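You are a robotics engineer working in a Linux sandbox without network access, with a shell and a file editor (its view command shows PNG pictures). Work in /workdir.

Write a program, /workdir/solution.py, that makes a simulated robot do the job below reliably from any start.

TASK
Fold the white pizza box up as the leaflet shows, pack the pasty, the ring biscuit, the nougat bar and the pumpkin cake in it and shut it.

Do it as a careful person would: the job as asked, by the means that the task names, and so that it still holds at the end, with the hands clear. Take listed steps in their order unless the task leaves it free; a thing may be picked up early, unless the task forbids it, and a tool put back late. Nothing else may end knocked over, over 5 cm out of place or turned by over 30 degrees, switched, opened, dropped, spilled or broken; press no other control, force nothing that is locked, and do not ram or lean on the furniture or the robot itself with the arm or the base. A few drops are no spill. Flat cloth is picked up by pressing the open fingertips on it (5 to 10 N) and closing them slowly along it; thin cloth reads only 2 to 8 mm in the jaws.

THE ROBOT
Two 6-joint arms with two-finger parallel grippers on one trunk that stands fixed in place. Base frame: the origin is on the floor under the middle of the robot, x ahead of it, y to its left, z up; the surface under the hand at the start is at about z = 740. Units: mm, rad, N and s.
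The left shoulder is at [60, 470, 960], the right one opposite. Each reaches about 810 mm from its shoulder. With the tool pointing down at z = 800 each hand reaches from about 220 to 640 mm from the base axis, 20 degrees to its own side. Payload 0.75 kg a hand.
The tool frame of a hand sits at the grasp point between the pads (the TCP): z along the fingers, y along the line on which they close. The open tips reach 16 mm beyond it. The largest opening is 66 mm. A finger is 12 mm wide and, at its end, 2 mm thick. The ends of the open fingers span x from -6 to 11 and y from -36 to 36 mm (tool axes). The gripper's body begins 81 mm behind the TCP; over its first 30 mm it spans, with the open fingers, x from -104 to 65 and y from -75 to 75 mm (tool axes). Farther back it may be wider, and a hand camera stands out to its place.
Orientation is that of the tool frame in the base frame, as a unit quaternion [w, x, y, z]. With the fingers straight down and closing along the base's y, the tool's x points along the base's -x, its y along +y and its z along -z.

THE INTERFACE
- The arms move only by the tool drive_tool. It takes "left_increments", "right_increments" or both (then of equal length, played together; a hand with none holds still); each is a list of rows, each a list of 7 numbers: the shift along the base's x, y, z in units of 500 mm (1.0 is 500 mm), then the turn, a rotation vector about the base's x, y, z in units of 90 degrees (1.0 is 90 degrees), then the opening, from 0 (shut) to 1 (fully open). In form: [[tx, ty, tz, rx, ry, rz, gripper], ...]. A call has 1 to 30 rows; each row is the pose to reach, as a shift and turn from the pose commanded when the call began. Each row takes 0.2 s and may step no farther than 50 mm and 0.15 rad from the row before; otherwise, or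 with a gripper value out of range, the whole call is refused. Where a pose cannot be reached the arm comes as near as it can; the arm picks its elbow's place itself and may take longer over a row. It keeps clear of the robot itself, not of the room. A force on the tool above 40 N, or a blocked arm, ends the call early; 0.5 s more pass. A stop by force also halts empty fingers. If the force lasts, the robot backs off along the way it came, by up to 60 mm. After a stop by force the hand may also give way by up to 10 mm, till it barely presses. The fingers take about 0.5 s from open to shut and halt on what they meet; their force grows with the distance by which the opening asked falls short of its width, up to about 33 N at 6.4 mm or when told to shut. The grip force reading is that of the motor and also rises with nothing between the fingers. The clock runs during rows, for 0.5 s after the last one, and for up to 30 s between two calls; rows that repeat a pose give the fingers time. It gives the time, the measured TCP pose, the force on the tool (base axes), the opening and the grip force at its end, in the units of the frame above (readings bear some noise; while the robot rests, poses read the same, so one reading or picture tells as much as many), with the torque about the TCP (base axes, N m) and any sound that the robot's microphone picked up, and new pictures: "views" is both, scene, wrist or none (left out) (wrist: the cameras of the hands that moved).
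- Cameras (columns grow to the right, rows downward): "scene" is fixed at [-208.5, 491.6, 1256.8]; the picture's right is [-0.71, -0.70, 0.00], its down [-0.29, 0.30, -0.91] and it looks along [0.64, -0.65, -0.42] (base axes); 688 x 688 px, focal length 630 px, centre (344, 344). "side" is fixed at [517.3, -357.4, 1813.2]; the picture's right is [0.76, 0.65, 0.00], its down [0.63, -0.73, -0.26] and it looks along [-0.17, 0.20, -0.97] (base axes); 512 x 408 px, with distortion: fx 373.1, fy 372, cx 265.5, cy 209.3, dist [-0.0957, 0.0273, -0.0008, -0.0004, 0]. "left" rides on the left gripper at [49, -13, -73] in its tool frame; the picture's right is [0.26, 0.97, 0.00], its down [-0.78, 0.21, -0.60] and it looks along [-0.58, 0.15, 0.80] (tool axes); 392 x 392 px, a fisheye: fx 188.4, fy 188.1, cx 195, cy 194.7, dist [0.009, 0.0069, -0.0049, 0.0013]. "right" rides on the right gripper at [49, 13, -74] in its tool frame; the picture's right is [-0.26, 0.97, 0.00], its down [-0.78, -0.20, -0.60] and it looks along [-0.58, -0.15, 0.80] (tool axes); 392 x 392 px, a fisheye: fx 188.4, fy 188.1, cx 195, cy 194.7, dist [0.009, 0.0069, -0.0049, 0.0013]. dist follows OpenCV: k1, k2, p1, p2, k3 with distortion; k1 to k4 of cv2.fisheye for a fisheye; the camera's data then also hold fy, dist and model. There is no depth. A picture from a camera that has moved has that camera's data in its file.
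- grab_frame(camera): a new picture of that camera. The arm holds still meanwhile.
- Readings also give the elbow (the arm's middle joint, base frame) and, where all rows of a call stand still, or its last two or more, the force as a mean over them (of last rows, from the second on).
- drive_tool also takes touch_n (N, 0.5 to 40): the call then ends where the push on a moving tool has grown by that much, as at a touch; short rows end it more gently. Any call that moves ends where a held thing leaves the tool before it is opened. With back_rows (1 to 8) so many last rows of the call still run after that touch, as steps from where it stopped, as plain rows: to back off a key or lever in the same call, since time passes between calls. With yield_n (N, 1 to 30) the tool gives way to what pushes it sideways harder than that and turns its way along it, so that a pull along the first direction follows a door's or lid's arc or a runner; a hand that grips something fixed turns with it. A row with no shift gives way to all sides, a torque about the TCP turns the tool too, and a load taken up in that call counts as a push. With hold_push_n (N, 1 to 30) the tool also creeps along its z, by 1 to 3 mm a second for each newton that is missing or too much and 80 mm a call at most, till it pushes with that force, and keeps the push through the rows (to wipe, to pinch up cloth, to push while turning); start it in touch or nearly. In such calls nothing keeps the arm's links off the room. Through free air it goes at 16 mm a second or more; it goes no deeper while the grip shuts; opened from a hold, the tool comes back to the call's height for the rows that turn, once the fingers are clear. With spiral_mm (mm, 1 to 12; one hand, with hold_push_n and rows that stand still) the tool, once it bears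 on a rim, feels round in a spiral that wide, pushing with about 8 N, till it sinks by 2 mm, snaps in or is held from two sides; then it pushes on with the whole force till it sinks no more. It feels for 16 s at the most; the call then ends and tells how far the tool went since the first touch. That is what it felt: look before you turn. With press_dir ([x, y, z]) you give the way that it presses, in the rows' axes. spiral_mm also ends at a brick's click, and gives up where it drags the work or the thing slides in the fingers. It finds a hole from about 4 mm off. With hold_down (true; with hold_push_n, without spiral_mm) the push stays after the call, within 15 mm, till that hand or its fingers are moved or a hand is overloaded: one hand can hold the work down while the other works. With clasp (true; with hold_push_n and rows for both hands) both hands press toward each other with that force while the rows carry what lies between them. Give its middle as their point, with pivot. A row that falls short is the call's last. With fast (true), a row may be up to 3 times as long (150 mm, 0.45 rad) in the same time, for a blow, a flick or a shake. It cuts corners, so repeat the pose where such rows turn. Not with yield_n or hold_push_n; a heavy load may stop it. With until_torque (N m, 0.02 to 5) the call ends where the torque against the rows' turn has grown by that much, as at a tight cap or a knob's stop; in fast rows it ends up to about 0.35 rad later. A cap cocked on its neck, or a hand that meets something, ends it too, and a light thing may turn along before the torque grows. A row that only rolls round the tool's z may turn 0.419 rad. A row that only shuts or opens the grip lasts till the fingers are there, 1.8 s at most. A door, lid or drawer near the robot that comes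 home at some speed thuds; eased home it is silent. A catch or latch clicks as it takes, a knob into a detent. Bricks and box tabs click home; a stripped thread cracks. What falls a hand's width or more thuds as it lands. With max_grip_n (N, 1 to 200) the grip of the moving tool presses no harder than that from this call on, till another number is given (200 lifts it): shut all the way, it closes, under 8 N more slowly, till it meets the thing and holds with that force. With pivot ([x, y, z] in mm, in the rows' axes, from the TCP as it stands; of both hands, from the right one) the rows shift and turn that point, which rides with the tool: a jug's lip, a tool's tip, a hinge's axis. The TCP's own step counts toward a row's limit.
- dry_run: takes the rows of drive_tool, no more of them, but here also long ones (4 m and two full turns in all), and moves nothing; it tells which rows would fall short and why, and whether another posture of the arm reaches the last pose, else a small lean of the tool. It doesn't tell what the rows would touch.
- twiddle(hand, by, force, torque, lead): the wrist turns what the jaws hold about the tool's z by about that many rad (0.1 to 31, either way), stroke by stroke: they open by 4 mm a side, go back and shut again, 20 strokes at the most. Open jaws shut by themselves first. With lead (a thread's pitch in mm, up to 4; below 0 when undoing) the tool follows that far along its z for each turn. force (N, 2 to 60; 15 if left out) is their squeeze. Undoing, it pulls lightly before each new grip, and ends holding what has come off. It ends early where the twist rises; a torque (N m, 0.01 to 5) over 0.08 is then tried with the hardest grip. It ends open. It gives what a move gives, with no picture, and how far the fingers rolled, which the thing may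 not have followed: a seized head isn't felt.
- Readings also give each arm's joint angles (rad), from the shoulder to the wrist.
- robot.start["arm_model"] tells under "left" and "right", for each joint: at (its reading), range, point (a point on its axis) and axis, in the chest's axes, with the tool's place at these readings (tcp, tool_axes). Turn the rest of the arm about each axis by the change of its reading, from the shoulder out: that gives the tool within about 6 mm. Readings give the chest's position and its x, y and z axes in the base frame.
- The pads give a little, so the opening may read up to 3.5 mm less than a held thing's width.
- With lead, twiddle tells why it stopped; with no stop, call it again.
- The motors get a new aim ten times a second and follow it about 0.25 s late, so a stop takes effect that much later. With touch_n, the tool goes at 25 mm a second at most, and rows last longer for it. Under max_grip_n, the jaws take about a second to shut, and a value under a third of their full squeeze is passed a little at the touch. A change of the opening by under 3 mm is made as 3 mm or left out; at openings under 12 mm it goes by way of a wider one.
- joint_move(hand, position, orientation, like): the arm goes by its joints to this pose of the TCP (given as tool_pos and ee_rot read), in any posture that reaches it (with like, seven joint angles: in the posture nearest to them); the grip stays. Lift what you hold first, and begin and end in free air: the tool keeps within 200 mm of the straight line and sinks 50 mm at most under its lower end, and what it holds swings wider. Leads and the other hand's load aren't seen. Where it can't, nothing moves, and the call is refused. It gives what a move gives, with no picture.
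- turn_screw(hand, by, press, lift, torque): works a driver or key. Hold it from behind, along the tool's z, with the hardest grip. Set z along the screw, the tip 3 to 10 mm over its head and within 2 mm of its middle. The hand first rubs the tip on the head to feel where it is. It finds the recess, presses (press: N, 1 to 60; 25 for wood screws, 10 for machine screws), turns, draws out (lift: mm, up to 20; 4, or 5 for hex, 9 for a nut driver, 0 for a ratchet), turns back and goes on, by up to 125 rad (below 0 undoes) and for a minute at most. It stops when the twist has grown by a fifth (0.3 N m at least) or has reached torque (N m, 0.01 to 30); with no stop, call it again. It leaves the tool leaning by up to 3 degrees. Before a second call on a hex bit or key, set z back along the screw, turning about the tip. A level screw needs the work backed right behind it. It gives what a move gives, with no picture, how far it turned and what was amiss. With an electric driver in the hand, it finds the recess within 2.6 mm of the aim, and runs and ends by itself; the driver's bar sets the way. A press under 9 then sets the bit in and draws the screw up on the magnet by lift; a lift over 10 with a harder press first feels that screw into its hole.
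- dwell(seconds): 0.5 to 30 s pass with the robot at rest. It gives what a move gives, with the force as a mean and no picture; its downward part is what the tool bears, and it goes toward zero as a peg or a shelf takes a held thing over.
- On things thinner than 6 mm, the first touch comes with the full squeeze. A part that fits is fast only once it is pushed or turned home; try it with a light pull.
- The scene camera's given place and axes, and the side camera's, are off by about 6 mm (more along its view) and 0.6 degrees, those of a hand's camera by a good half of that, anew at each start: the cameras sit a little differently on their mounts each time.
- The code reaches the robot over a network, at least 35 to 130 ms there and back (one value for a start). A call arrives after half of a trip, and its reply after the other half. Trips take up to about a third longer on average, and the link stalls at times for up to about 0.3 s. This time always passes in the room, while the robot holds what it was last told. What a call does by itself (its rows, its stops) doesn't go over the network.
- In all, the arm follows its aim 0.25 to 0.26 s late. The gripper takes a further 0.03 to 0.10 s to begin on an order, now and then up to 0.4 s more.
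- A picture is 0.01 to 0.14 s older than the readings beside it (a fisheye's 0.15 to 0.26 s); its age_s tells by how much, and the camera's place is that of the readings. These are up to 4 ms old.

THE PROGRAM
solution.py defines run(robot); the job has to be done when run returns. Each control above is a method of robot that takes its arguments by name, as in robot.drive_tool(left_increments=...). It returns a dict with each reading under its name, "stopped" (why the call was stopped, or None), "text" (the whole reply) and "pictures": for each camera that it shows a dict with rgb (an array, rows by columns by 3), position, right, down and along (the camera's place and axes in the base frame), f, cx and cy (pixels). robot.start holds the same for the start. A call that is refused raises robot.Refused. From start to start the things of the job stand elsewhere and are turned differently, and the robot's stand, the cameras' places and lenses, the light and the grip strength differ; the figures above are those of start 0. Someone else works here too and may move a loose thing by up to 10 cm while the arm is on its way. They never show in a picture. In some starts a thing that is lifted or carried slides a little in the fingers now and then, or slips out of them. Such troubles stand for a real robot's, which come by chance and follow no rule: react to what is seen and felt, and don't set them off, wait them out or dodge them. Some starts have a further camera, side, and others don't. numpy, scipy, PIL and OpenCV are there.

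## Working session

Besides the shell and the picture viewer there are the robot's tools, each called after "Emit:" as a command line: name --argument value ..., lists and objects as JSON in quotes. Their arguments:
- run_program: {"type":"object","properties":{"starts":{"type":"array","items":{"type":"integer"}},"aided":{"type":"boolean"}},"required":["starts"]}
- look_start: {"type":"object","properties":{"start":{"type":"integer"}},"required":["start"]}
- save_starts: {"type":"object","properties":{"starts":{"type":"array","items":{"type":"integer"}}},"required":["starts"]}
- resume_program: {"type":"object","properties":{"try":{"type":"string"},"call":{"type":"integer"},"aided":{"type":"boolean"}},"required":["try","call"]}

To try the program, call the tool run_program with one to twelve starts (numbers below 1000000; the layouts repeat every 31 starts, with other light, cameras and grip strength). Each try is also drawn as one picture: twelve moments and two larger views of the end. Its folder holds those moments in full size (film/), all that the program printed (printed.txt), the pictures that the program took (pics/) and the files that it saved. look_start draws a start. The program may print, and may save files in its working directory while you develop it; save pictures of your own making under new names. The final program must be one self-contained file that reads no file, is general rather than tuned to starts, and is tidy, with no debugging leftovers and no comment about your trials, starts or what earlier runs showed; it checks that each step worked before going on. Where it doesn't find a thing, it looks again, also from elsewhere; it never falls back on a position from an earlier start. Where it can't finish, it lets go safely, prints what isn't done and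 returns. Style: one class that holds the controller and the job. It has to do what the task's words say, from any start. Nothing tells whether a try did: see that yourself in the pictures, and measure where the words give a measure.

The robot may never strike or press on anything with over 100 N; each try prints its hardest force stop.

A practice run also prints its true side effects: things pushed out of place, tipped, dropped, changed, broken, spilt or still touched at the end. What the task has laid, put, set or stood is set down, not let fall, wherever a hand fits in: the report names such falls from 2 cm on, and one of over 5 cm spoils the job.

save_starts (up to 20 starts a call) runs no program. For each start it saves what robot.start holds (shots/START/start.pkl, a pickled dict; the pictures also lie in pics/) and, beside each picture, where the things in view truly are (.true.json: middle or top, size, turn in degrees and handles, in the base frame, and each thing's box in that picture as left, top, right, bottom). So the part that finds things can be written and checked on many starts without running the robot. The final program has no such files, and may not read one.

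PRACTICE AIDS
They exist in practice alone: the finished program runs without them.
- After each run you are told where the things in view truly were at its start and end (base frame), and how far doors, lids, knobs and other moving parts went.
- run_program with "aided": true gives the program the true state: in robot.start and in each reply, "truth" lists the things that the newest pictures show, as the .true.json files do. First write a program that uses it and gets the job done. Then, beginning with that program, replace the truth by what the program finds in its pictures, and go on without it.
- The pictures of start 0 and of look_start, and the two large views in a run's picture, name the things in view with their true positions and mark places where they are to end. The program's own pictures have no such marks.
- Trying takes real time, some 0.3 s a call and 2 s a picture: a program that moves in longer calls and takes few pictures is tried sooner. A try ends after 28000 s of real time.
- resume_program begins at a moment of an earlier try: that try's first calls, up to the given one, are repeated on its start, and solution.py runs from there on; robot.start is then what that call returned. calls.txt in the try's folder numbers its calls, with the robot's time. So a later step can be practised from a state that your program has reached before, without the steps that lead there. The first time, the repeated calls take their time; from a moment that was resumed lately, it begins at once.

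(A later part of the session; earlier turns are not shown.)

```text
truly, at the end (base frame, mm): white pizza box middle [336.0, -83.0, 741.0], turned -165.0 degrees; pasty middle [355.0, -61.0, 752.0], turned 116.0 degrees; white pizza box inside top [337.0, -84.0, 742.0], turned -165.0 degrees; ring biscuit middle [341.0, -139.0, 751.0], turned 145.0 degrees; nougat bar middle [304.0, -80.0, 751.0], turned 106.0 degrees; pumpkin cake middle [390.0, 427.0, 754.0], turned 113.0 degrees; white pizza box wall top middle [312.0, 7.0, 792.0], turned to 89.6 degrees (shut 90.0, open 0.0); baking sheet middle [291.0, 395.0, 744.0], turned 110.0 degrees; white pizza box inner wall middle [313.0, 4.0, 767.0], turned to 89.6 degrees (shut 90.0, open 0.0); white pizza box right side middle [248.0, -107.0, 767.0], turned to 89.5 degrees (shut 90.0, open 0.0); white pizza box left side middle [425.0, -59.0, 767.0], turned to 89.1 degrees (shut 90.0, open 0.0); white pizza box front wall middle [311.0, 9.0, 767.0], turned to 89.4 degrees (shut 90.0, open 0.0); white pizza box left back ear middle [422.0, -151.0, 767.0], turned to 100.4 degrees (shut 90.0, open 0.0); white pizza box right back ear middle [299.0, -187.0, 767.0], turned to 94.2 degrees (shut 90.0, open 0.0); white pizza box right front ear middle [252.0, -10.0, 767.0], turned to 89.6 degrees (shut 90.0, open 0.0); white pizza box left front ear middle [372.0, 23.0, 767.0], turned to 89.6 degrees (shut 90.0, open 0.0)
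truly, parts that move: white pizza box front wall turns from 90 (shut) to 0 (open) degrees: -0 at the start, -0.1 to 90.5 on the way, 89.4 at the end; white pizza box wall top turns from 90 (shut) to 0 (open) degrees: -0 at the start, -0 to 145.6 on the way, 89.6 at the end; white pizza box right front ear turns from 90 (shut) to 0 (open) degrees: -0 at the start, -6.9 to 151.9 on the way, 89.6 at the end; white pizza box inner wall turns from 90 (shut) to 0 (open) degrees: -0 at the start, -0 to 107.5 on the way, 89.6 at the end; white pizza box right side turns from 90 (shut) to 0 (open) degrees: 0 at the start, 0 to 139.2 on the way, 89.5 at the end; white pizza box left front ear turns from 90 (shut) to 0 (open) degrees: -0 at the start, -6.5 to 145.5 on the way, 89.6 at the end; white pizza box left side turns from 90 (shut) to 0 (open) degrees: 0 at the start, 0 to 139 on the way, 89.1 at the end; white pizza box back wall turns from 90 (shut) to 0 (open) degrees: -0 at the start, -0.8 to 88 on the way, 27.3 at the end

start 359: the program ran to its end; ended at 2037 s after 904 calls; force stops 0; side effects: none; picture: runs/098_start359/film.png
truly, at the start (base frame, mm): white pizza box middle [378.0, -218.0, 741.0], turned 161.0 degrees; pasty middle [593.0, 121.0, 754.0], turned -98.0 degrees; white pizza box inside top [378.0, -219.0, 742.0], turned 161.0 degrees; ring biscuit middle [521.0, 150.0, 753.0], turned -102.0 degrees; nougat bar middle [451.0, 147.0, 753.0], turned -105.0 degrees; pumpkin cake middle [396.0, 169.0, 754.0], turned -100.0 degrees; white pizza box right side middle [268.0, -179.0, 741.0], turned to 0.0 degrees (shut 90.0, open 0.0); white pizza box front wall middle [418.0, -103.0, 741.0], turned to -0.0 degrees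 (shut 90.0, open 0.0); white pizza box back wall middle [338.0, -332.0, 741.0], turned to -0.0 degrees (shut 90.0, open 0.0); white pizza box left side middle [488.0, -256.0, 741.0], turned to 0.0 degrees (shut 90.0, open 0.0); white pizza box wall top middle [428.0, -77.0, 741.0], turned to -0.0 degrees (shut 90.0, open 0.0); white pizza box right front ear middle [309.0, -64.0, 741.0], turned to -0.0 degrees (shut 90.0, open 0.0); white pizza box right back ear middle [228.0, -292.0, 741.0], turned to 0.0 degrees (shut 90.0, open 0.0); white pizza box inner wall middle [437.0, -51.0, 741.0], turned to 0.0 degrees (shut 90.0, open 0.0); white pizza box left front ear middle [528.0, -141.0, 741.0], turned to -0.0 degrees (shut 90.0, open 0.0); white pizza box left back ear middle [448.0, -370.0, 741.0], turned to 0.0 degrees (shut 90.0, open 0.0)
truly, at the end (base frame, mm): white pizza box middle [334.0, -75.0, 741.0], turned -170.0 degrees; pasty middle [372.0, -107.0, 753.0], turned -77.0 degrees; white pizza box inside top [335.0, -76.0, 742.0], turned -170.0 degrees; ring biscuit middle [299.0, -41.0, 751.0], turned -143.0 degrees; nougat bar middle [305.0, -122.0, 751.0], turned -81.0 degrees; pumpkin cake middle [362.0, -36.0, 752.0], turned -80.0 degrees; white pizza box back wall middle [351.0, -170.0, 767.0], turned to 87.8 degrees (shut 90.0, open 0.0); white pizza box right back ear middle [287.0, -176.0, 767.0], turned to 92.0 degrees (shut 90.0, open 0.0); white pizza box lid middle [335.0, -81.0, 794.0], turned to 91.0 degrees (shut 90.0, open 0.0); white pizza box left back ear middle [413.0, -154.0, 767.0], turned to 92.9 degrees (shut 90.0, open 0.0); white pizza box right lid wing middle [249.0, -92.0, 774.0], turned to 89.6 degrees (shut 90.0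, open 0.0); white pizza box left lid wing middle [418.0, -63.0, 774.0], turned to 96.7 degrees (shut 90.0, open 0.0); white pizza box right side middle [244.0, -90.0, 767.0], turned to 89.5 degrees (shut 90.0, open 0.0); white pizza box left side middle [425.0, -59.0, 767.0], turned to 89.5 degrees (shut 90.0, open 0.0); white pizza box wall top middle [319.0, 17.0, 792.0], turned to 86.2 degrees (shut 90.0, open 0.0); white pizza box lid flap middle [320.0, 10.0, 774.0], turned to 88.6 degrees (shut 90.0, open 0.0)
truly, parts that move: white pizza box right side turns from 90 (shut) to 0 (open) degrees: 0 at the start, 0 to 136.9 on the way, 89.5 at the end; white pizza box front wall turns from 90 (shut) to 0 (open) degrees: -0 at the start, -0.1 to 90.5 on the way, 89.5 at the end; white pizza box back wall turns from 90 (shut) to 0 (open) degrees: -0 at the start, -2.7 to 90.8 on the way, 87.8 at the end; white pizza box left side turns from 90 (shut) to 0 (open) degrees: 0 at the start, 0 to 140 on the way, 89.5 at the end; white pizza box wall top turns from 90 (shut) to 0 (open) degrees: -0 at the start, -0 to 146.9 on the way, 86.2 at the end; white pizza box right front ear turns from 90 (shut) to 0 (open) degrees: -0 at the start, -2.5 to 151.3 on the way, 89.6 at the end; white pizza box right back ear turns from 90 (shut) to 0 (open) degrees: 0 at the start, -2.5 to 155.5 on the way, 92 at the end; white pizza box inner wall turns from 90 (shut) to 0 (open) degrees: 0 at the start, 0 to 106.1 on the way, 93 at the end

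start 360: the program ran to its end; ended at 2058 s after 933 calls; force stops 0; side effects: none; picture: runs/098_start360/film.png
truly, at the start (base frame, mm): white pizza box middle [435.0, -269.0, 741.0], turned 170.0 degrees; pasty middle [617.0, 112.0, 754.0], turned -71.0 degrees; white pizza box inside top [435.0, -271.0, 742.0], turned 170.0 degrees; ring biscuit middle [539.0, 103.0, 753.0], turned -75.0 degrees; nougat bar middle [479.0, 68.0, 753.0], turned -78.0 degrees; pumpkin cake middle [420.0, 63.0, 754.0], turned -73.0 degrees; white pizza box right side middle [320.0, -249.0, 741.0], turned to 0.0 degrees (shut 90.0, open 0.0); white pizza box right front ear middle [341.0, -129.0, 741.0], turned to -0.0 degrees (shut 90.0, open 0.0); white pizza box front wall middle [456.0, -150.0, 741.0], turned to -0.0 degrees (shut 90.0, open 0.0); white pizza box wall top middle [461.0, -122.0, 741.0], turned to -0.0 degrees (shut 90.0, open 0.0); white pizza box inner wall middle [466.0, -95.0, 741.0], turned to 0.0 degrees (shut 90.0, open 0.0); white pizza box right back ear middle [299.0, -367.0, 741.0], turned to 0.0 degrees (shut 90.0, open 0.0); white pizza box back wall middle [414.0, -388.0, 741.0], turned to -0.0 degrees (shut 90.0, open 0.0); white pizza box left side middle [550.0, -289.0, 741.0], turned to 0.0 degrees (shut 90.0, open 0.0); white pizza box left front ear middle [571.0, -169.0, 741.0], turned to -0.0 degrees (shut 90.0, open 0.0); baking sheet middle [521.0, 86.0, 744.0], turned -75.0 degrees
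truly, at the end (base frame, mm): white pizza box middle [398.0, -187.0, 741.0], turned -174.0 degrees; pasty middle [435.0, -220.0, 753.0], turned -83.0 degrees; white pizza box inside top [398.0, -188.0, 742.0], turned -174.0 degrees; ring biscuit middle [367.0, -150.0, 751.0], turned -113.0 degrees; nougat bar middle [367.0, -230.0, 751.0], turned -84.0 degrees; pumpkin cake middle [429.0, -142.0, 752.0], turned -82.0 degrees; white pizza box back wall middle [408.0, -283.0, 767.0], turned to 87.8 degrees (shut 90.0, open 0.0); white pizza box lid middle [399.0, -193.0, 793.0], turned to 91.3 degrees (shut 90.0, open 0.0); white pizza box right back ear middle [344.0, -285.0, 767.0], turned to 91.4 degrees (shut 90.0, open 0.0); white pizza box left back ear middle [471.0, -271.0, 767.0], turned to 92.3 degrees (shut 90.0, open 0.0); white pizza box right lid wing middle [312.0, -198.0, 773.0], turned to 90.5 degrees (shut 90.0, open 0.0); white pizza box left lid wing middle [483.0, -180.0, 773.0], turned to 95.7 degrees (shut 90.0, open 0.0); white pizza box right side middle [307.0, -196.0, 767.0], turned to 89.4 degrees (shut 90.0, open 0.0); white pizza box left side middle [489.0, -177.0, 767.0], turned to 89.5 degrees (shut 90.0, open 0.0); white pizza box wall top middle [388.0, -94.0, 792.0], turned to 87.7 degrees (shut 90.0, open 0.0); white pizza box lid flap middle [389.0, -101.0, 774.0], turned to 88.3 degrees (shut 90.0, open 0.0)
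truly, parts that move: white pizza box right side turns from 90 (shut) to 0 (open) degrees: 0 at the start, 0 to 138.9 on the way, 89.4 at the end; white pizza box right front ear turns from 90 (shut) to 0 (open) degrees: -0 at the start, -5.4 to 151.9 on the way, 89.6 at the end; white pizza box front wall turns from 90 (shut) to 0 (open) degrees: -0 at the start, -0.1 to 90.7 on the way, 89.4 at the end; white pizza box wall top turns from 90 (shut) to 0 (open) degrees: -0 at the start, -0 to 146.9 on the way, 87.7 at the end; white pizza box inner wall turns from 90 (shut) to 0 (open) degrees: 0 at the start, 0 to 104.7 on the way, 91.5 at the end; white pizza box right back ear turns from 90 (shut) to 0 (open) degrees: 0 at the start, -5.4 to 157 on the way, 91.4 at the end; white pizza box back wall turns from 90 (shut) to 0 (open) degrees: -0 at the start, -0.6 to 90.8 on the way, 87.8 at the end; white pizza box left side turns from 90 (shut) to 0 (open) degrees: 0 at the start, 0 to 139.6 on the way, 89.5 at the end

start 361: the program ran to its end; ended at 2503 s after 1107 calls; force stops 0; side effects: ring biscuit was let fall 5 cm into its place; picture: runs/098_start361/film.png
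truly, at the start (base frame, mm): white pizza box middle [373.0, -194.0, 741.0], turned 164.0 degrees; pasty middle [360.0, 224.0, 754.0], turned 101.0 degrees; white pizza box inside top [373.0, -195.0, 742.0], turned 164.0 degrees; ring biscuit middle [438.0, 222.0, 753.0], turned 97.0 degrees; nougat bar middle [503.0, 249.0, 753.0], turned 94.0 degrees; pumpkin cake middle [562.0, 246.0, 754.0], turned 99.0 degrees; white pizza box right front ear middle [294.0, -45.0, 741.0], turned to -0.0 degrees (shut 90.0, open 0.0); white pizza box front wall middle [406.0, -78.0, 741.0], turned to -0.0 degrees (shut 90.0, open 0.0); white pizza box wall top middle [413.0, -50.0, 741.0], turned to -0.0 degrees (shut 90.0, open 0.0); white pizza box right side middle [261.0, -163.0, 741.0], turned to 0.0 degrees (shut 90.0, open 0.0); white pizza box inner wall middle [421.0, -24.0, 741.0], turned to -0.0 degrees (shut 90.0, open 0.0); baking sheet middle [458.0, 237.0, 744.0], turned 97.0 degrees; white pizza box left front ear middle [518.0, -108.0, 741.0], turned to -0.0 degrees (shut 90.0, open 0.0); white pizza box left side middle [485.0, -225.0, 741.0], turned to 0.0 degrees (shut 90.0, open 0.0); white pizza box right back ear middle [229.0, -279.0, 741.0], turned to 0.0 degrees (shut 90.0, open 0.0); white pizza box back wall middle [341.0, -311.0, 741.0], turned to -0.0 degrees (shut 90.0, open 0.0)
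truly, at the end (base frame, mm): white pizza box middle [320.0, -85.0, 741.0], turned -166.0 degrees; pasty middle [362.0, -115.0, 753.0], turned 103.0 degrees; white pizza box inside top [320.0, -87.0, 742.0], turned -166.0 degrees; ring biscuit middle [285.0, -56.0, 751.0], turned 61.0 degrees; nougat bar middle [294.0, -132.0, 751.0], turned 104.0 degrees; pumpkin cake middle [345.0, -41.0, 752.0], turned 104.0 degrees; white pizza box back wall middle [342.0, -179.0, 767.0], turned to 87.8 degrees (shut 90.0, open 0.0); white pizza box lid middle [321.0, -91.0, 794.0], turned to 90.9 degrees (shut 90.0, open 0.0); white pizza box left back ear middle [403.0, -159.0, 767.0], turned to 93.0 degrees (shut 90.0, open 0.0); white pizza box right back ear middle [279.0, -190.0, 767.0], turned to 90.0 degrees (shut 90.0, open 0.0); white pizza box left lid wing middle [403.0, -67.0, 774.0], turned to 95.0 degrees (shut 90.0, open 0.0); white pizza box right lid wing middle [236.0, -108.0, 774.0], turned to 90.6 degrees (shut 90.0, open 0.0); white pizza box left side middle [409.0, -64.0, 767.0], turned to 89.5 degrees (shut 90.0, open 0.0); white pizza box right side middle [231.0, -107.0, 767.0], turned to 89.5 degrees (shut 90.0, open 0.0); baking sheet middle [458.0, 237.0, 744.0], turned 97.0 degrees; white pizza box wall top middle [298.0, 5.0, 792.0], turned to 86.2 degrees (shut 90.0, open 0.0)
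truly, parts that move: white pizza box right front ear turns from 90 (shut) to 0 (open) degrees: -0 at the start, -4.5 to 151.1 on the way, 89.6 at the end; white pizza box front wall turns from 90 (shut) to 0 (open) degrees: -0 at the start, -0.1 to 96.1 on the way, 89.5 at the end; white pizza box wall top turns from 90 (shut) to 0 (open) degrees: -0 at the start, -0 to 147.5 on the way, 86.2 at the end; white pizza box right side turns from 90 (shut) to 0 (open) degrees: 0 at the start, 0 to 138 on the way, 89.5 at the end; white pizza box inner wall turns from 90 (shut) to 0 (open) degrees: -0 at the start, -1.3 to 107.2 on the way, 93 at the end; white pizza box left front ear turns from 90 (shut) to 0 (open) degrees: -0 at the start, -4.8 to 147.4 on the way, 89.6 at the end; white pizza box left side turns from 90 (shut) to 0 (open) degrees: 0 at the start, 0 to 138.1 on the way, 89.5 at the end; white pizza box right back ear turns from 90 (shut) to 0 (open) degrees: 0 at the start, -4.5 to 152.1 on the way, 90 at the end

start 362: the program ran to its end; ended at 2744 s after 1227 calls; force stops 1, the hardest at 40 N; side effects: none; picture: runs/098_start362/film.png
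truly, at the start (base frame, mm): white pizza box middle [499.0, -266.0, 741.0], turned 170.0 degrees; pasty middle [396.0, 66.0, 754.0], turned 147.0 degrees; white pizza box inside top [499.0, -267.0, 742.0], turned 170.0 degrees; ring biscuit middle [452.0, 120.0, 753.0], turned 143.0 degrees; nougat bar middle [478.0, 185.0, 753.0], turned 140.0 degrees; pumpkin cake middle [520.0, 226.0, 754.0], turned 145.0 degrees; baking sheet middle [455.0, 145.0, 744.0], turned 143.0 degrees; white pizza box right side middle [384.0, -245.0, 741.0], turned to 0.0 degrees (shut 90.0, open 0.0); white pizza box back wall middle [477.0, -385.0, 741.0], turned to -0.0 degrees (shut 90.0, open 0.0); white pizza box right back ear middle [363.0, -363.0, 741.0], turned to 0.0 degrees (shut 90.0, open 0.0); white pizza box left side middle [614.0, -287.0, 741.0], turned to 0.0 degrees (shut 90.0, open 0.0); white pizza box front wall middle [521.0, -146.0, 741.0], turned to -0.0 degrees (shut 90.0, open 0.0); white pizza box left back ear middle [592.0, -405.0, 741.0], turned to 0.0 degrees (shut 90.0, open 0.0); white pizza box right front ear middle [406.0, -125.0, 741.0], turned to -0.0 degrees (shut 90.0, open 0.0); white pizza box wall top middle [526.0, -119.0, 741.0], turned to -0.0 degrees (shut 90.0, open 0.0); white pizza box inner wall middle [531.0, -92.0, 741.0], turned to 0.0 degrees (shut 90.0, open 0.0)
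truly, at the end (base frame, mm): white pizza box middle [401.0, -195.0, 741.0], turned -176.0 degrees; pasty middle [439.0, -239.0, 753.0], turned -86.0 degrees; white pizza box inside top [402.0, -197.0, 742.0], turned -176.0 degrees; ring biscuit middle [371.0, -163.0, 751.0], turned 101.0 degrees; nougat bar middle [367.0, -243.0, 751.0], turned 94.0 degrees; pumpkin cake middle [433.0, -162.0, 752.0], turned -86.0 degrees; white pizza box back wall middle [409.0, -292.0, 767.0], turned to 87.8 degrees (shut 90.0, open 0.0); white pizza box lid middle [402.0, -201.0, 793.0], turned to 91.1 degrees (shut 90.0, open 0.0); white pizza box right back ear middle [344.0, -291.0, 767.0], turned to 92.5 degrees (shut 90.0, open 0.0); white pizza box left back ear middle [472.0, -282.0, 767.0], turned to 92.8 degrees (shut 90.0, open 0.0); white pizza box left lid wing middle [487.0, -191.0, 774.0], turned to 95.4 degrees (shut 90.0, open 0.0); white pizza box right lid wing middle [315.0, -204.0, 773.0], turned to 90.5 degrees (shut 90.0, open 0.0); white pizza box right side middle [310.0, -202.0, 767.0], turned to 89.5 degrees (shut 90.0, open 0.0); white pizza box left side middle [493.0, -189.0, 767.0], turned to 89.5 degrees (shut 90.0, open 0.0); white pizza box wall top middle [395.0, -102.0, 792.0], turned to 90.1 degrees (shut 90.0, open 0.0); white pizza box lid flap middle [395.0, -110.0, 774.0], turned to 88.6 degrees (shut 90.0, open 0.0)
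truly, parts that move: white pizza box right side turns from 90 (shut) to 0 (open) degrees: 0 at the start, 0 to 136.5 on the way, 89.5 at the end; white pizza box back wall turns from 90 (shut) to 0 (open) degrees: -0 at the start, -1.8 to 90.7 on the way, 87.8 at the end; white pizza box right back ear turns from 90 (shut) to 0 (open) degrees: 0 at the start, -1.8 to 156.8 on the way, 92.5 at the end; white pizza box left side turns from 90 (shut) to 0 (open) degrees: 0 at the start, 0 to 137.9 on the way, 89.5 at the end; white pizza box front wall turns from 90 (shut) to 0 (open) degrees: -0 at the start, -0.1 to 90.5 on the way, 89.4 at the end; white pizza box left back ear turns from 90 (shut) to 0 (open) degrees: 0 at the start, -4.3 to 169.3 on the way, 92.8 at the end; white pizza box right front ear turns from 90 (shut) to 0 (open) degrees: -0 at the start, -1.9 to 151.2 on the way, 89.6 at the end; white pizza box wall top turns from 90 (shut) to 0 (open) degrees: -0 at the start, -0 to 150 on the way, 90.1 at the end

start 364: the program ran to its end; ended at 2415 s after 1060 calls; force stops 2, the hardest at 47 N; side effects: none; picture: runs/098_start364/film.png
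truly, at the start (base frame, mm): white pizza box middle [460.0, -211.0, 741.0], turned 176.0 degrees; pasty middle [418.0, 89.0, 754.0], turned -174.0 degrees; white pizza box inside top [460.0, -212.0, 742.0], turned 176.0 degrees; ring biscuit middle [427.0, 167.0, 753.0], turned -178.0 degrees; nougat bar middle [406.0, 234.0, 753.0], turned 179.0 degrees; pumpkin cake middle [414.0, 292.0, 754.0], turned -176.0 degrees; baking sheet middle [414.0, 188.0, 744.0], turned -178.0 degrees; white pizza box right front ear middle [352.0, -82.0, 741.0], turned to -0.0 degrees (shut 90.0, open 0.0); white pizza box right side middle [344.0, -204.0, 741.0], turned to 0.0 degrees (shut 90.0, open 0.0); white pizza box front wall middle [468.0, -90.0, 741.0], turned to -0.0 degrees (shut 90.0, open 0.0); white pizza box wall top middle [470.0, -62.0, 741.0], turned to -0.0 degrees (shut 90.0, open 0.0); white pizza box inner wall middle [471.0, -35.0, 741.0], turned to 0.0 degrees (shut 90.0, open 0.0); white pizza box right back ear middle [336.0, -324.0, 741.0], turned to 0.0 degrees (shut 90.0, open 0.0); white pizza box back wall middle [452.0, -332.0, 741.0], turned to -0.0 degrees (shut 90.0, open 0.0); white pizza box left front ear middle [584.0, -97.0, 741.0], turned to -0.0 degrees (shut 90.0, open 0.0)
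truly, at the end (base frame, mm): white pizza box middle [414.0, -199.0, 741.0], turned 179.0 degrees; pasty middle [445.0, -241.0, 753.0], turned -90.0 degrees; white pizza box inside top [413.0, -201.0, 742.0], turned 179.0 degrees; ring biscuit middle [386.0, -160.0, 751.0], turned 153.0 degrees; nougat bar middle [377.0, -240.0, 751.0], turned -91.0 degrees; pumpkin cake middle [450.0, -165.0, 752.0], turned -90.0 degrees; white pizza box back wall middle [413.0, -295.0, 767.0], turned to 90.3 degrees (shut 90.0, open 0.0); white pizza box right back ear middle [349.0, -292.0, 767.0], turned to 89.8 degrees (shut 90.0, open 0.0); white pizza box left back ear middle [476.0, -292.0, 767.0], turned to 90.6 degrees (shut 90.0, open 0.0); white pizza box lid middle [413.0, -203.0, 789.0], turned to 91.7 degrees (shut 90.0, open 0.0); white pizza box right lid wing middle [326.0, -200.0, 768.0], turned to 89.9 degrees (shut 90.0, open 0.0); white pizza box left lid wing middle [499.0, -201.0, 768.0], turned to 94.5 degrees (shut 90.0, open 0.0); white pizza box right side middle [322.0, -198.0, 767.0], turned to 89.4 degrees (shut 90.0, open 0.0); baking sheet middle [414.0, 188.0, 744.0], turned -178.0 degrees; white pizza box left side middle [505.0, -200.0, 767.0], turned to 89.4 degrees (shut 90.0, open 0.0); white pizza box wall top middle [414.0, -106.0, 792.0], turned to 86.9 degrees (shut 90.0, open 0.0)
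truly, parts that move: white pizza box right front ear turns from 90 (shut) to 0 (open) degrees: -0 at the start, -0.6 to 152 on the way, 89.6 at the end; white pizza box right side turns from 90 (shut) to 0 (open) degrees: 0 at the start, 0 to 135.7 on the way, 89.4 at the end; white pizza box front wall turns from 90 (shut) to 0 (open) degrees: -0 at the start, -0.1 to 90.8 on the way, 89.4 at the end; white pizza box wall top turns from 90 (shut) to 0 (open) degrees: -0 at the start, -0 to 146.9 on the way, 86.9 at the end; white pizza box inner wall turns from 90 (shut) to 0 (open) degrees: 0 at the start, 0 to 108.2 on the way, 92.3 at the end; white pizza box right back ear turns from 90 (shut) to 0 (open) degrees: 0 at the start, -0.6 to 153.5 on the way, 89.8 at the end; white pizza box back wall turns from 90 (shut) to 0 (open) degrees: -0 at the start, -2.6 to 90.7 on the way, 90.3 at the end; white pizza box left front ear turns from 90 (shut) to 0 (open) degrees: -0 at the start, -2.5 to 145.1 on the way, 89.6 at the end

start 366: the program ran to its end; ended at 1351 s after 593 calls; force stops 0; side effects: none; picture: runs/098_start366/film.png
truly, at the start (base frame, mm): white pizza box middle [412.0, -108.0, 741.0], turned 173.0 degrees; pasty middle [617.0, 255.0, 754.0], turned -84.0 degrees; white pizza box inside top [412.0, -110.0, 742.0], turned 173.0 degrees; ring biscuit middle [539.0, 264.0, 753.0], turned -88.0 degrees; nougat bar middle [472.0, 243.0, 753.0], turned -91.0 degrees; pumpkin cake middle [414.0, 251.0, 754.0], turned -86.0 degrees; white pizza box right front ear middle [312.0, 28.0, 741.0], turned to -0.0 degrees (shut 90.0, open 0.0); white pizza box right side middle [297.0, -93.0, 741.0], turned to 0.0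 degrees (shut 90.0, open 0.0); white pizza box front wall middle [428.0, 12.0, 741.0], turned to -0.0 degrees (shut 90.0, open 0.0); white pizza box wall top middle [431.0, 40.0, 741.0], turned to -0.0 degrees (shut 90.0, open 0.0); white pizza box inner wall middle [435.0, 67.0, 741.0], turned to 0.0 degrees (shut 90.0, open 0.0); white pizza box right back ear middle [282.0, -213.0, 741.0], turned to 0.0 degrees (shut 90.0, open 0.0); white pizza box back wall middle [397.0, -228.0, 741.0], turned to -0.0 degrees (shut 90.0, open 0.0); white pizza box left front ear middle [543.0, -2.0, 741.0], turned to -0.0 degrees (shut 90.0, open 0.0); white pizza box left side middle [528.0, -123.0, 741.0], turned to 0.0 degrees (shut 90.0, open 0.0); white pizza box left back ear middle [513.0, -242.0, 741.0], turned to 0.0 degrees (shut 90.0, open 0.0)
truly, at the end (base frame, mm): white pizza box middle [412.0, -108.0, 741.0], turned 173.0 degrees; pasty middle [617.0, 255.0, 754.0], turned -84.0 degrees; white pizza box inside top [412.0, -110.0, 742.0], turned 173.0 degrees; ring biscuit middle [539.0, 264.0, 753.0], turned -88.0 degrees; nougat bar middle [472.0, 243.0, 753.0], turned -91.0 degrees; pumpkin cake middle [414.0, 251.0, 754.0], turned -86.0 degrees; white pizza box lid middle [383.0, -344.0, 741.0], turned to 0.0 degrees (shut 90.0, open 0.0); white pizza box right lid wing middle [276.0, -334.0, 741.0], turned to 0.0 degrees (shut 90.0, open 0.0); white pizza box back wall middle [397.0, -228.0, 741.0], turned to -0.0 degrees (shut 90.0, open 0.0); white pizza box right back ear middle [282.0, -213.0, 741.0], turned to 0.0 degrees (shut 90.0, open 0.0); white pizza box lid flap middle [369.0, -455.0, 741.0], turned to 0.0 degrees (shut 90.0, open 0.0);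 white pizza box left lid wing middle [489.0, -361.0, 741.0], turned to 0.0 degrees (shut 90.0, open 0.0); white pizza box left back ear middle [513.0, -242.0, 741.0], turned to 0.0 degrees (shut 90.0, open 0.0); white pizza box right side middle [297.0, -93.0, 741.0], turned to 0.0 degrees (shut 90.0, open 0.0); baking sheet middle [518.0, 251.0, 744.0], turned -88.0 degrees; white pizza box left side middle [528.0, -123.0, 741.0], turned to 0.0 degrees (shut 90.0, open 0.0)
truly, parts that move: white pizza box right front ear turns from 90 (shut) to 0 (open) degrees: -0 at the start, -0 to -0 on the way, -0 at the end; white pizza box right side turns from 90 (shut) to 0 (open) degrees: 0 at the start, 0 to 0 on the way, 0 at the end; white pizza box front wall turns from 90 (shut) to 0 (open) degrees: -0 at the start, -0 to -0 on the way, -0 at the end; white pizza box wall top turns from 90 (shut) to 0 (open) degrees: -0 at the start, -0 to -0 on the way, -0 at the end; white pizza box inner wall turns from 90 (shut) to 0 (open) degrees: 0 at the start, 0 to 0 on the way, 0 at the end; white pizza box right back ear turns from 90 (shut) to 0 (open) degrees: 0 at the start, 0 to 0 on the way, 0 at the end; white pizza box back wall turns from 90 (shut) to 0 (open) degrees: -0 at the start, -0 to -0 on the way, -0 at the end; white pizza box left front ear turns from 90 (shut) to 0 (open) degrees: -0 at the start, -0 to -0 on the way, -0 at the end
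```

```bash
cd /workdir; for s in 345 347 366; do echo "=== $s"; cat runs/098_start$s/out.txt | cut -c1-150; done; for s in 357 361; do echo "=== $s"; sed -n '/RaiBac/,$p' runs/098_start$s/out.txt | cut -c1-190; done
```

```text
=== 345
again 150 the pictures of the blank do not agree
again 302 the pictures of the blank do not agree
again 453 the pictures of the blank do not agree
again 603 the pictures of the blank do not agree
TROUBLE 605 the pictures of the blank do not agree ['<lambda>', 'calibrate']
=== 347
again 150 the pictures of the blank do not agree
again 301 the pictures of the blank do not agree
again 453 the pictures of the blank do not agree
again 605 the pictures of the blank do not agree
TROUBLE 607 the pictures of the blank do not agree ['<lambda>', 'calibrate']
=== 366
again 147 the pictures of the blank do not agree
again 295 the pictures of the blank do not agree
again 443 the pictures of the blank do not agree
again 591 the pictures of the blank do not agree
TROUBLE 593 the pictures of the blank do not agree ['<lambda>', 'calibrate']
=== 357
# RaiBacWal 797 t1749 K27 L-2 Lw95 Rw90 P59
move [ 401. -194.] 6 [330. -88.] 15 front wall
# BriBoxWitRea 821 t1808 K27 L-2 Lw95 Rw90 P59
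kept False tip [ 376.3 -114.4  814.2] lean 25 g 66.0 0.1 [355.0, -61.0, 752.0] 116.0 173  inbox [24.9 14.1 12. ]
# PacPas 832 t1833 K27 L-2 Lw95 Rw90 P59
# PacRinBis 848 t1863 K27 L-2 Lw95 Rw90 P59
# PacNouBar 861 t1887 K27 L-2 Lw95 Rw90 P59
tray [-0.  0.] [493.3 253.3] 170 [499.0, 248.0] 80.0
tray [0. 0.] [468.7 250.4] 172 [479.0, 258.0] 80.0
tray [-0.  0.] [444.7 274.4] 170 [455.0, 269.0] 81.0
tray [0. 0.] [424.7 270.4] 172 [433.0, 278.0] 80.0
tray [ 0. -0.] [400.7 294.4] 170 [410.0, 289.0] 80.0
spot 931 pump 150 0.5 [121.2  85.7] -86
tray [0. 0.] [341.4 330.1] 170 [400.0, 305.0] 76.0
tray [ 0. -0.] [364.6 306.2] 166 [380.0, 314.0] 76.0
tray [0. 0.] [420.6 370.2] 78 [361.0, 321.0] 77.0
again 989 the pumpkin cake can not be reached
loc 996 [0.1 1.7 0.4] 0.81 P59>47 K27>20 L-2>5
tray [0. 0.] [404.6 378.2] 78 [343.0, 328.0] 78.0
tray [0. 0.] [384.5 386.1] 78 [325.0, 335.0] 80.0
tray [-0.  0.] [364.5 394. ] 80 [305.0, 340.0] 83.0
tray [0. 0.] [344.5 401.9] 82 [289.0, 345.0] 86.0
tray [0. 0.] [340.5 425.7] 86 [287.0, 362.0] 93.0
tray [-0.  0.] [333.7 451.3] 94 [296.0, 375.0] 107.0
spot 1086 pump 150 0.5 [-198.7  202.9] -19
spot 1095 pump 350 0.8 [-423.1  376.6] -19
spot 1107 pump 150 0.6 [-334.   328.9] 67
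spot 1116 pump 350 0.6 [-447.7  381.9] -19
tray [-0.  0.] [330.2 406.4] 18 [291.0, 395.0] 110.0
spot 1147 pump 150 0.4 [-144.1  279.6] -23
spot 1156 pump 350 0.8 [-75.1 262.3] -1
spot 1168 pump 150 0.6 [-385.5  394.2] -23
spot 1177 pump 350 0.6 [-449.5  419.3] -23
spot 1189 pump 150 0.7 [-391.3  393.4] -23
spot 1198 pump 350 0.7 [-129.4  277.8] -23
again 1198 the pumpkin cake is not to be seen
loc 1205 [0.4 1.9 0.4] 0.85 P59>44 K27>18 L-2>8
again 1217 there is no room to work at the box
loc 1223 [0.7 1.1 0.1] 0.87 P59>44 K27>19 L-2>8
again 1235 there is no room to work at the box
TROUBLE 1237 there is no room to work at the box ['attempt', 'pack', 'make_room']
=== 361
# RaiBacWal 952 t2173 K28 L-2 Lw96 Rw91 P58
move [ 391. -190.] 4 [330. -88.] 15 front wall
# BriBoxWitRea 976 t2229 K28 L-2 Lw96 Rw91 P58
# PacPas 993 t2265 K28 L-2 Lw96 Rw91 P58
# PacRinBis 1010 t2295 K28 L-2 Lw96 Rw91 P58
spot 1012 noug 28 0.9 [-7.3 -1.1] 0
spot 1021 noug 28 0.9 [-5.3 -1.3] 0
spot 1030 noug 28 1.1 [-10.3   0.1] 0
spot 1044 noug 0 1.1 [-10.1  -1. ] 1
# PacNouBar 1044 t2366 K28 L-2 Lw96 Rw91 P58
# PacPumCak 1061 t2400 K28 L-2 Lw96 Rw91 P58
# PutTraBac 1061 t2400 K28 L-2 Lw96 Rw91 P58
loc 1107 [-0.3  0.3  0.2] 0.87 P89>56 L91>93
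# ShuLid 1107 t2503 K88 L91 Lw95 Rw91 P89
```

```bash
cd /workdir; for s in 353 355 356 357 359 360 361 362 364; do echo "=== $s"; grep -vE "^(#|move|TEXT.*click|tray|spot|kept)" runs/098_start$s/out.txt | cut -c1-130 | head -14; done
```

```text
=== 353
gauge [-2.9  1.7] 0.0
STOP 371 row 1 (right hand): F at 42 N 
again 371 the right hand was held up
loc 381 [-0.7 -6.4 -0.1] 0.83 Ls82>79 Rs81>82 Lf86>71 Lb83>87 Rf87>67 Rb82>83 A88>94 F21>9
loc 888 [ 0.4 -0.   0.2] 0.92 P89>56 L91>92
=== 355
gauge [-7.3 -5.8] -1.2
loc 444 [-1.5 -4.   0.1] 0.85 F24>16
STOP 454 row 5 (right hand): F at 40 N 
again 454 the right hand was held up
loc 966 [-0.3  1.1  0.1] 0.95 P88>55 L91>93
=== 356
gauge [-1.6 -2. ] -0.5
again 866 the left hand can not reach [555. 141. 761.]
loc 874 [-2.1  0.3  0.2] 0.71 P61>50 K28>24 L-2>2
loc 974 [-0.6  1.2  0.2] 0.84 P88>55 L91>93
=== 357
gauge [-3.7 -2. ] 0.0
STOP 155 row 2 (right hand): F at 40 N 
again 155 the right hand was held up
loc 435 [-1.1 -4.3 -0.1] 0.76 F22>15
loc 602 [ 1.3 -0.7 -0.3] 0.94 Lw9>22
again 989 the pumpkin cake can not be reached
loc 996 [0.1 1.7 0.4] 0.81 P59>47 K27>20 L-2>5
again 1198 the pumpkin cake is not to be seen
loc 1205 [0.4 1.9 0.4] 0.85 P59>44 K27>18 L-2>8
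again 1217 there is no room to work at the box
loc 1223 [0.7 1.1 0.1] 0.87 P59>44 K27>19 L-2>8
again 1235 there is no room to work at the box
TROUBLE 1237 there is no room to work at the box ['attempt', 'pack', 'make_room']
=== 359
gauge [10.3  2.7] 0.2
poor 0.58
poor 0.57
loc 658 [-0.8  0.4  0.2] 0.78 Lb100>97 Rb92>92 Lw97>95 Rw97>104
poor 0.58
loc 683 [-1.1  0.9  0.3] 0.70 Lb100>86 Rb92>92 Lw97>99 Rw97>104 P31>31
loc 904 [ 0.1 -0.4 -0.2] 0.91 P89>56 L91>92
=== 360
gauge [ 1.  -7.8] -1.2
loc 538 [-1.9  0.7  0.4] 0.85 Rb93>61
poor 0.60
loc 725 [0.2 0.6 0.4] 0.63 Lb98>95 Rb92>91 Lw96>97 Rw95>104 P59>59
loc 933 [0.5 0.3 0. ] 0.93 P88>53 L91>93
=== 361
gauge [10.  -0.4] -0.2
loc 391 [-0.6 -6.6  0.1] 0.66 F26>15
loc 405 [ -0.3 -13.9   0.2] 0.65 F37>17
check 407 right 247 0.22
again 407 the box is not where it was
loc 416 [-2.3 -8.   0.1] 0.75 Ls82>79 Rs82>83 Lf86>79 Lb87>87 Rf88>78 Rb81>87 A80>91 F37>23
loc 433 [ -3.7 -16.5  -0.1] 0.66 F47>25
check 435 right 238 0.27
again 435 the box is not where it was
loc 444 [ -2.5 -12.8  -0. ] 0.71 Ls80>75 Rs80>81 Lf86>60 Lb87>87 Rf88>74 Rb81>83 A71>84 F47>29
check 446 right 235 0.48
loc 458 [ -2.3 -20.2   0.3] 0.66 F41>13
check 460 right 227 0.21
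loc 488 [ -2.8 -18.2  -0. ] 0.66 F41>15
=== 362
gauge [1.1 4.3] 0.4
STOP 184 row 2 (right hand): F at 40 N 
again 184 the right hand was held up
loc 442 [-1.3 -5.2  0.1] 0.85 F23>13
again 798 the right lid wing does not come up
loc 1227 [0.3 0.6 0.2] 0.95 P89>56 L91>92
=== 364
gauge [0.9 7. ] 1.0
STOP 551 row 2 (right hand): F at 40 N 
again 551 the right hand was held up
loc 560 [ -1.7 -34.2   0. ] 0.65 Ls89>89 Rs89>90 Lf89>71 Lb86>87 Rf89>79 Rb82>87 A71>77 F84>26 B52>34
STOP 572 row 4 (left hand): F at 47 N 
again 572 the left hand was held up
poor 0.37
loc 591 [ 0.6  0.1 -0.1] 0.86 Ls81>81 Rs81>79 Lf83>65 Lb86>91 Rf87>87 Rb81>86 A63>75 F42>40 B44>28
loc 709 [ 1.8 -0.2 -0. ] 0.94 Lw14>24
loc 1060 [-3.1  0.5  0.3] 0.78 P89>55 L92>93
```

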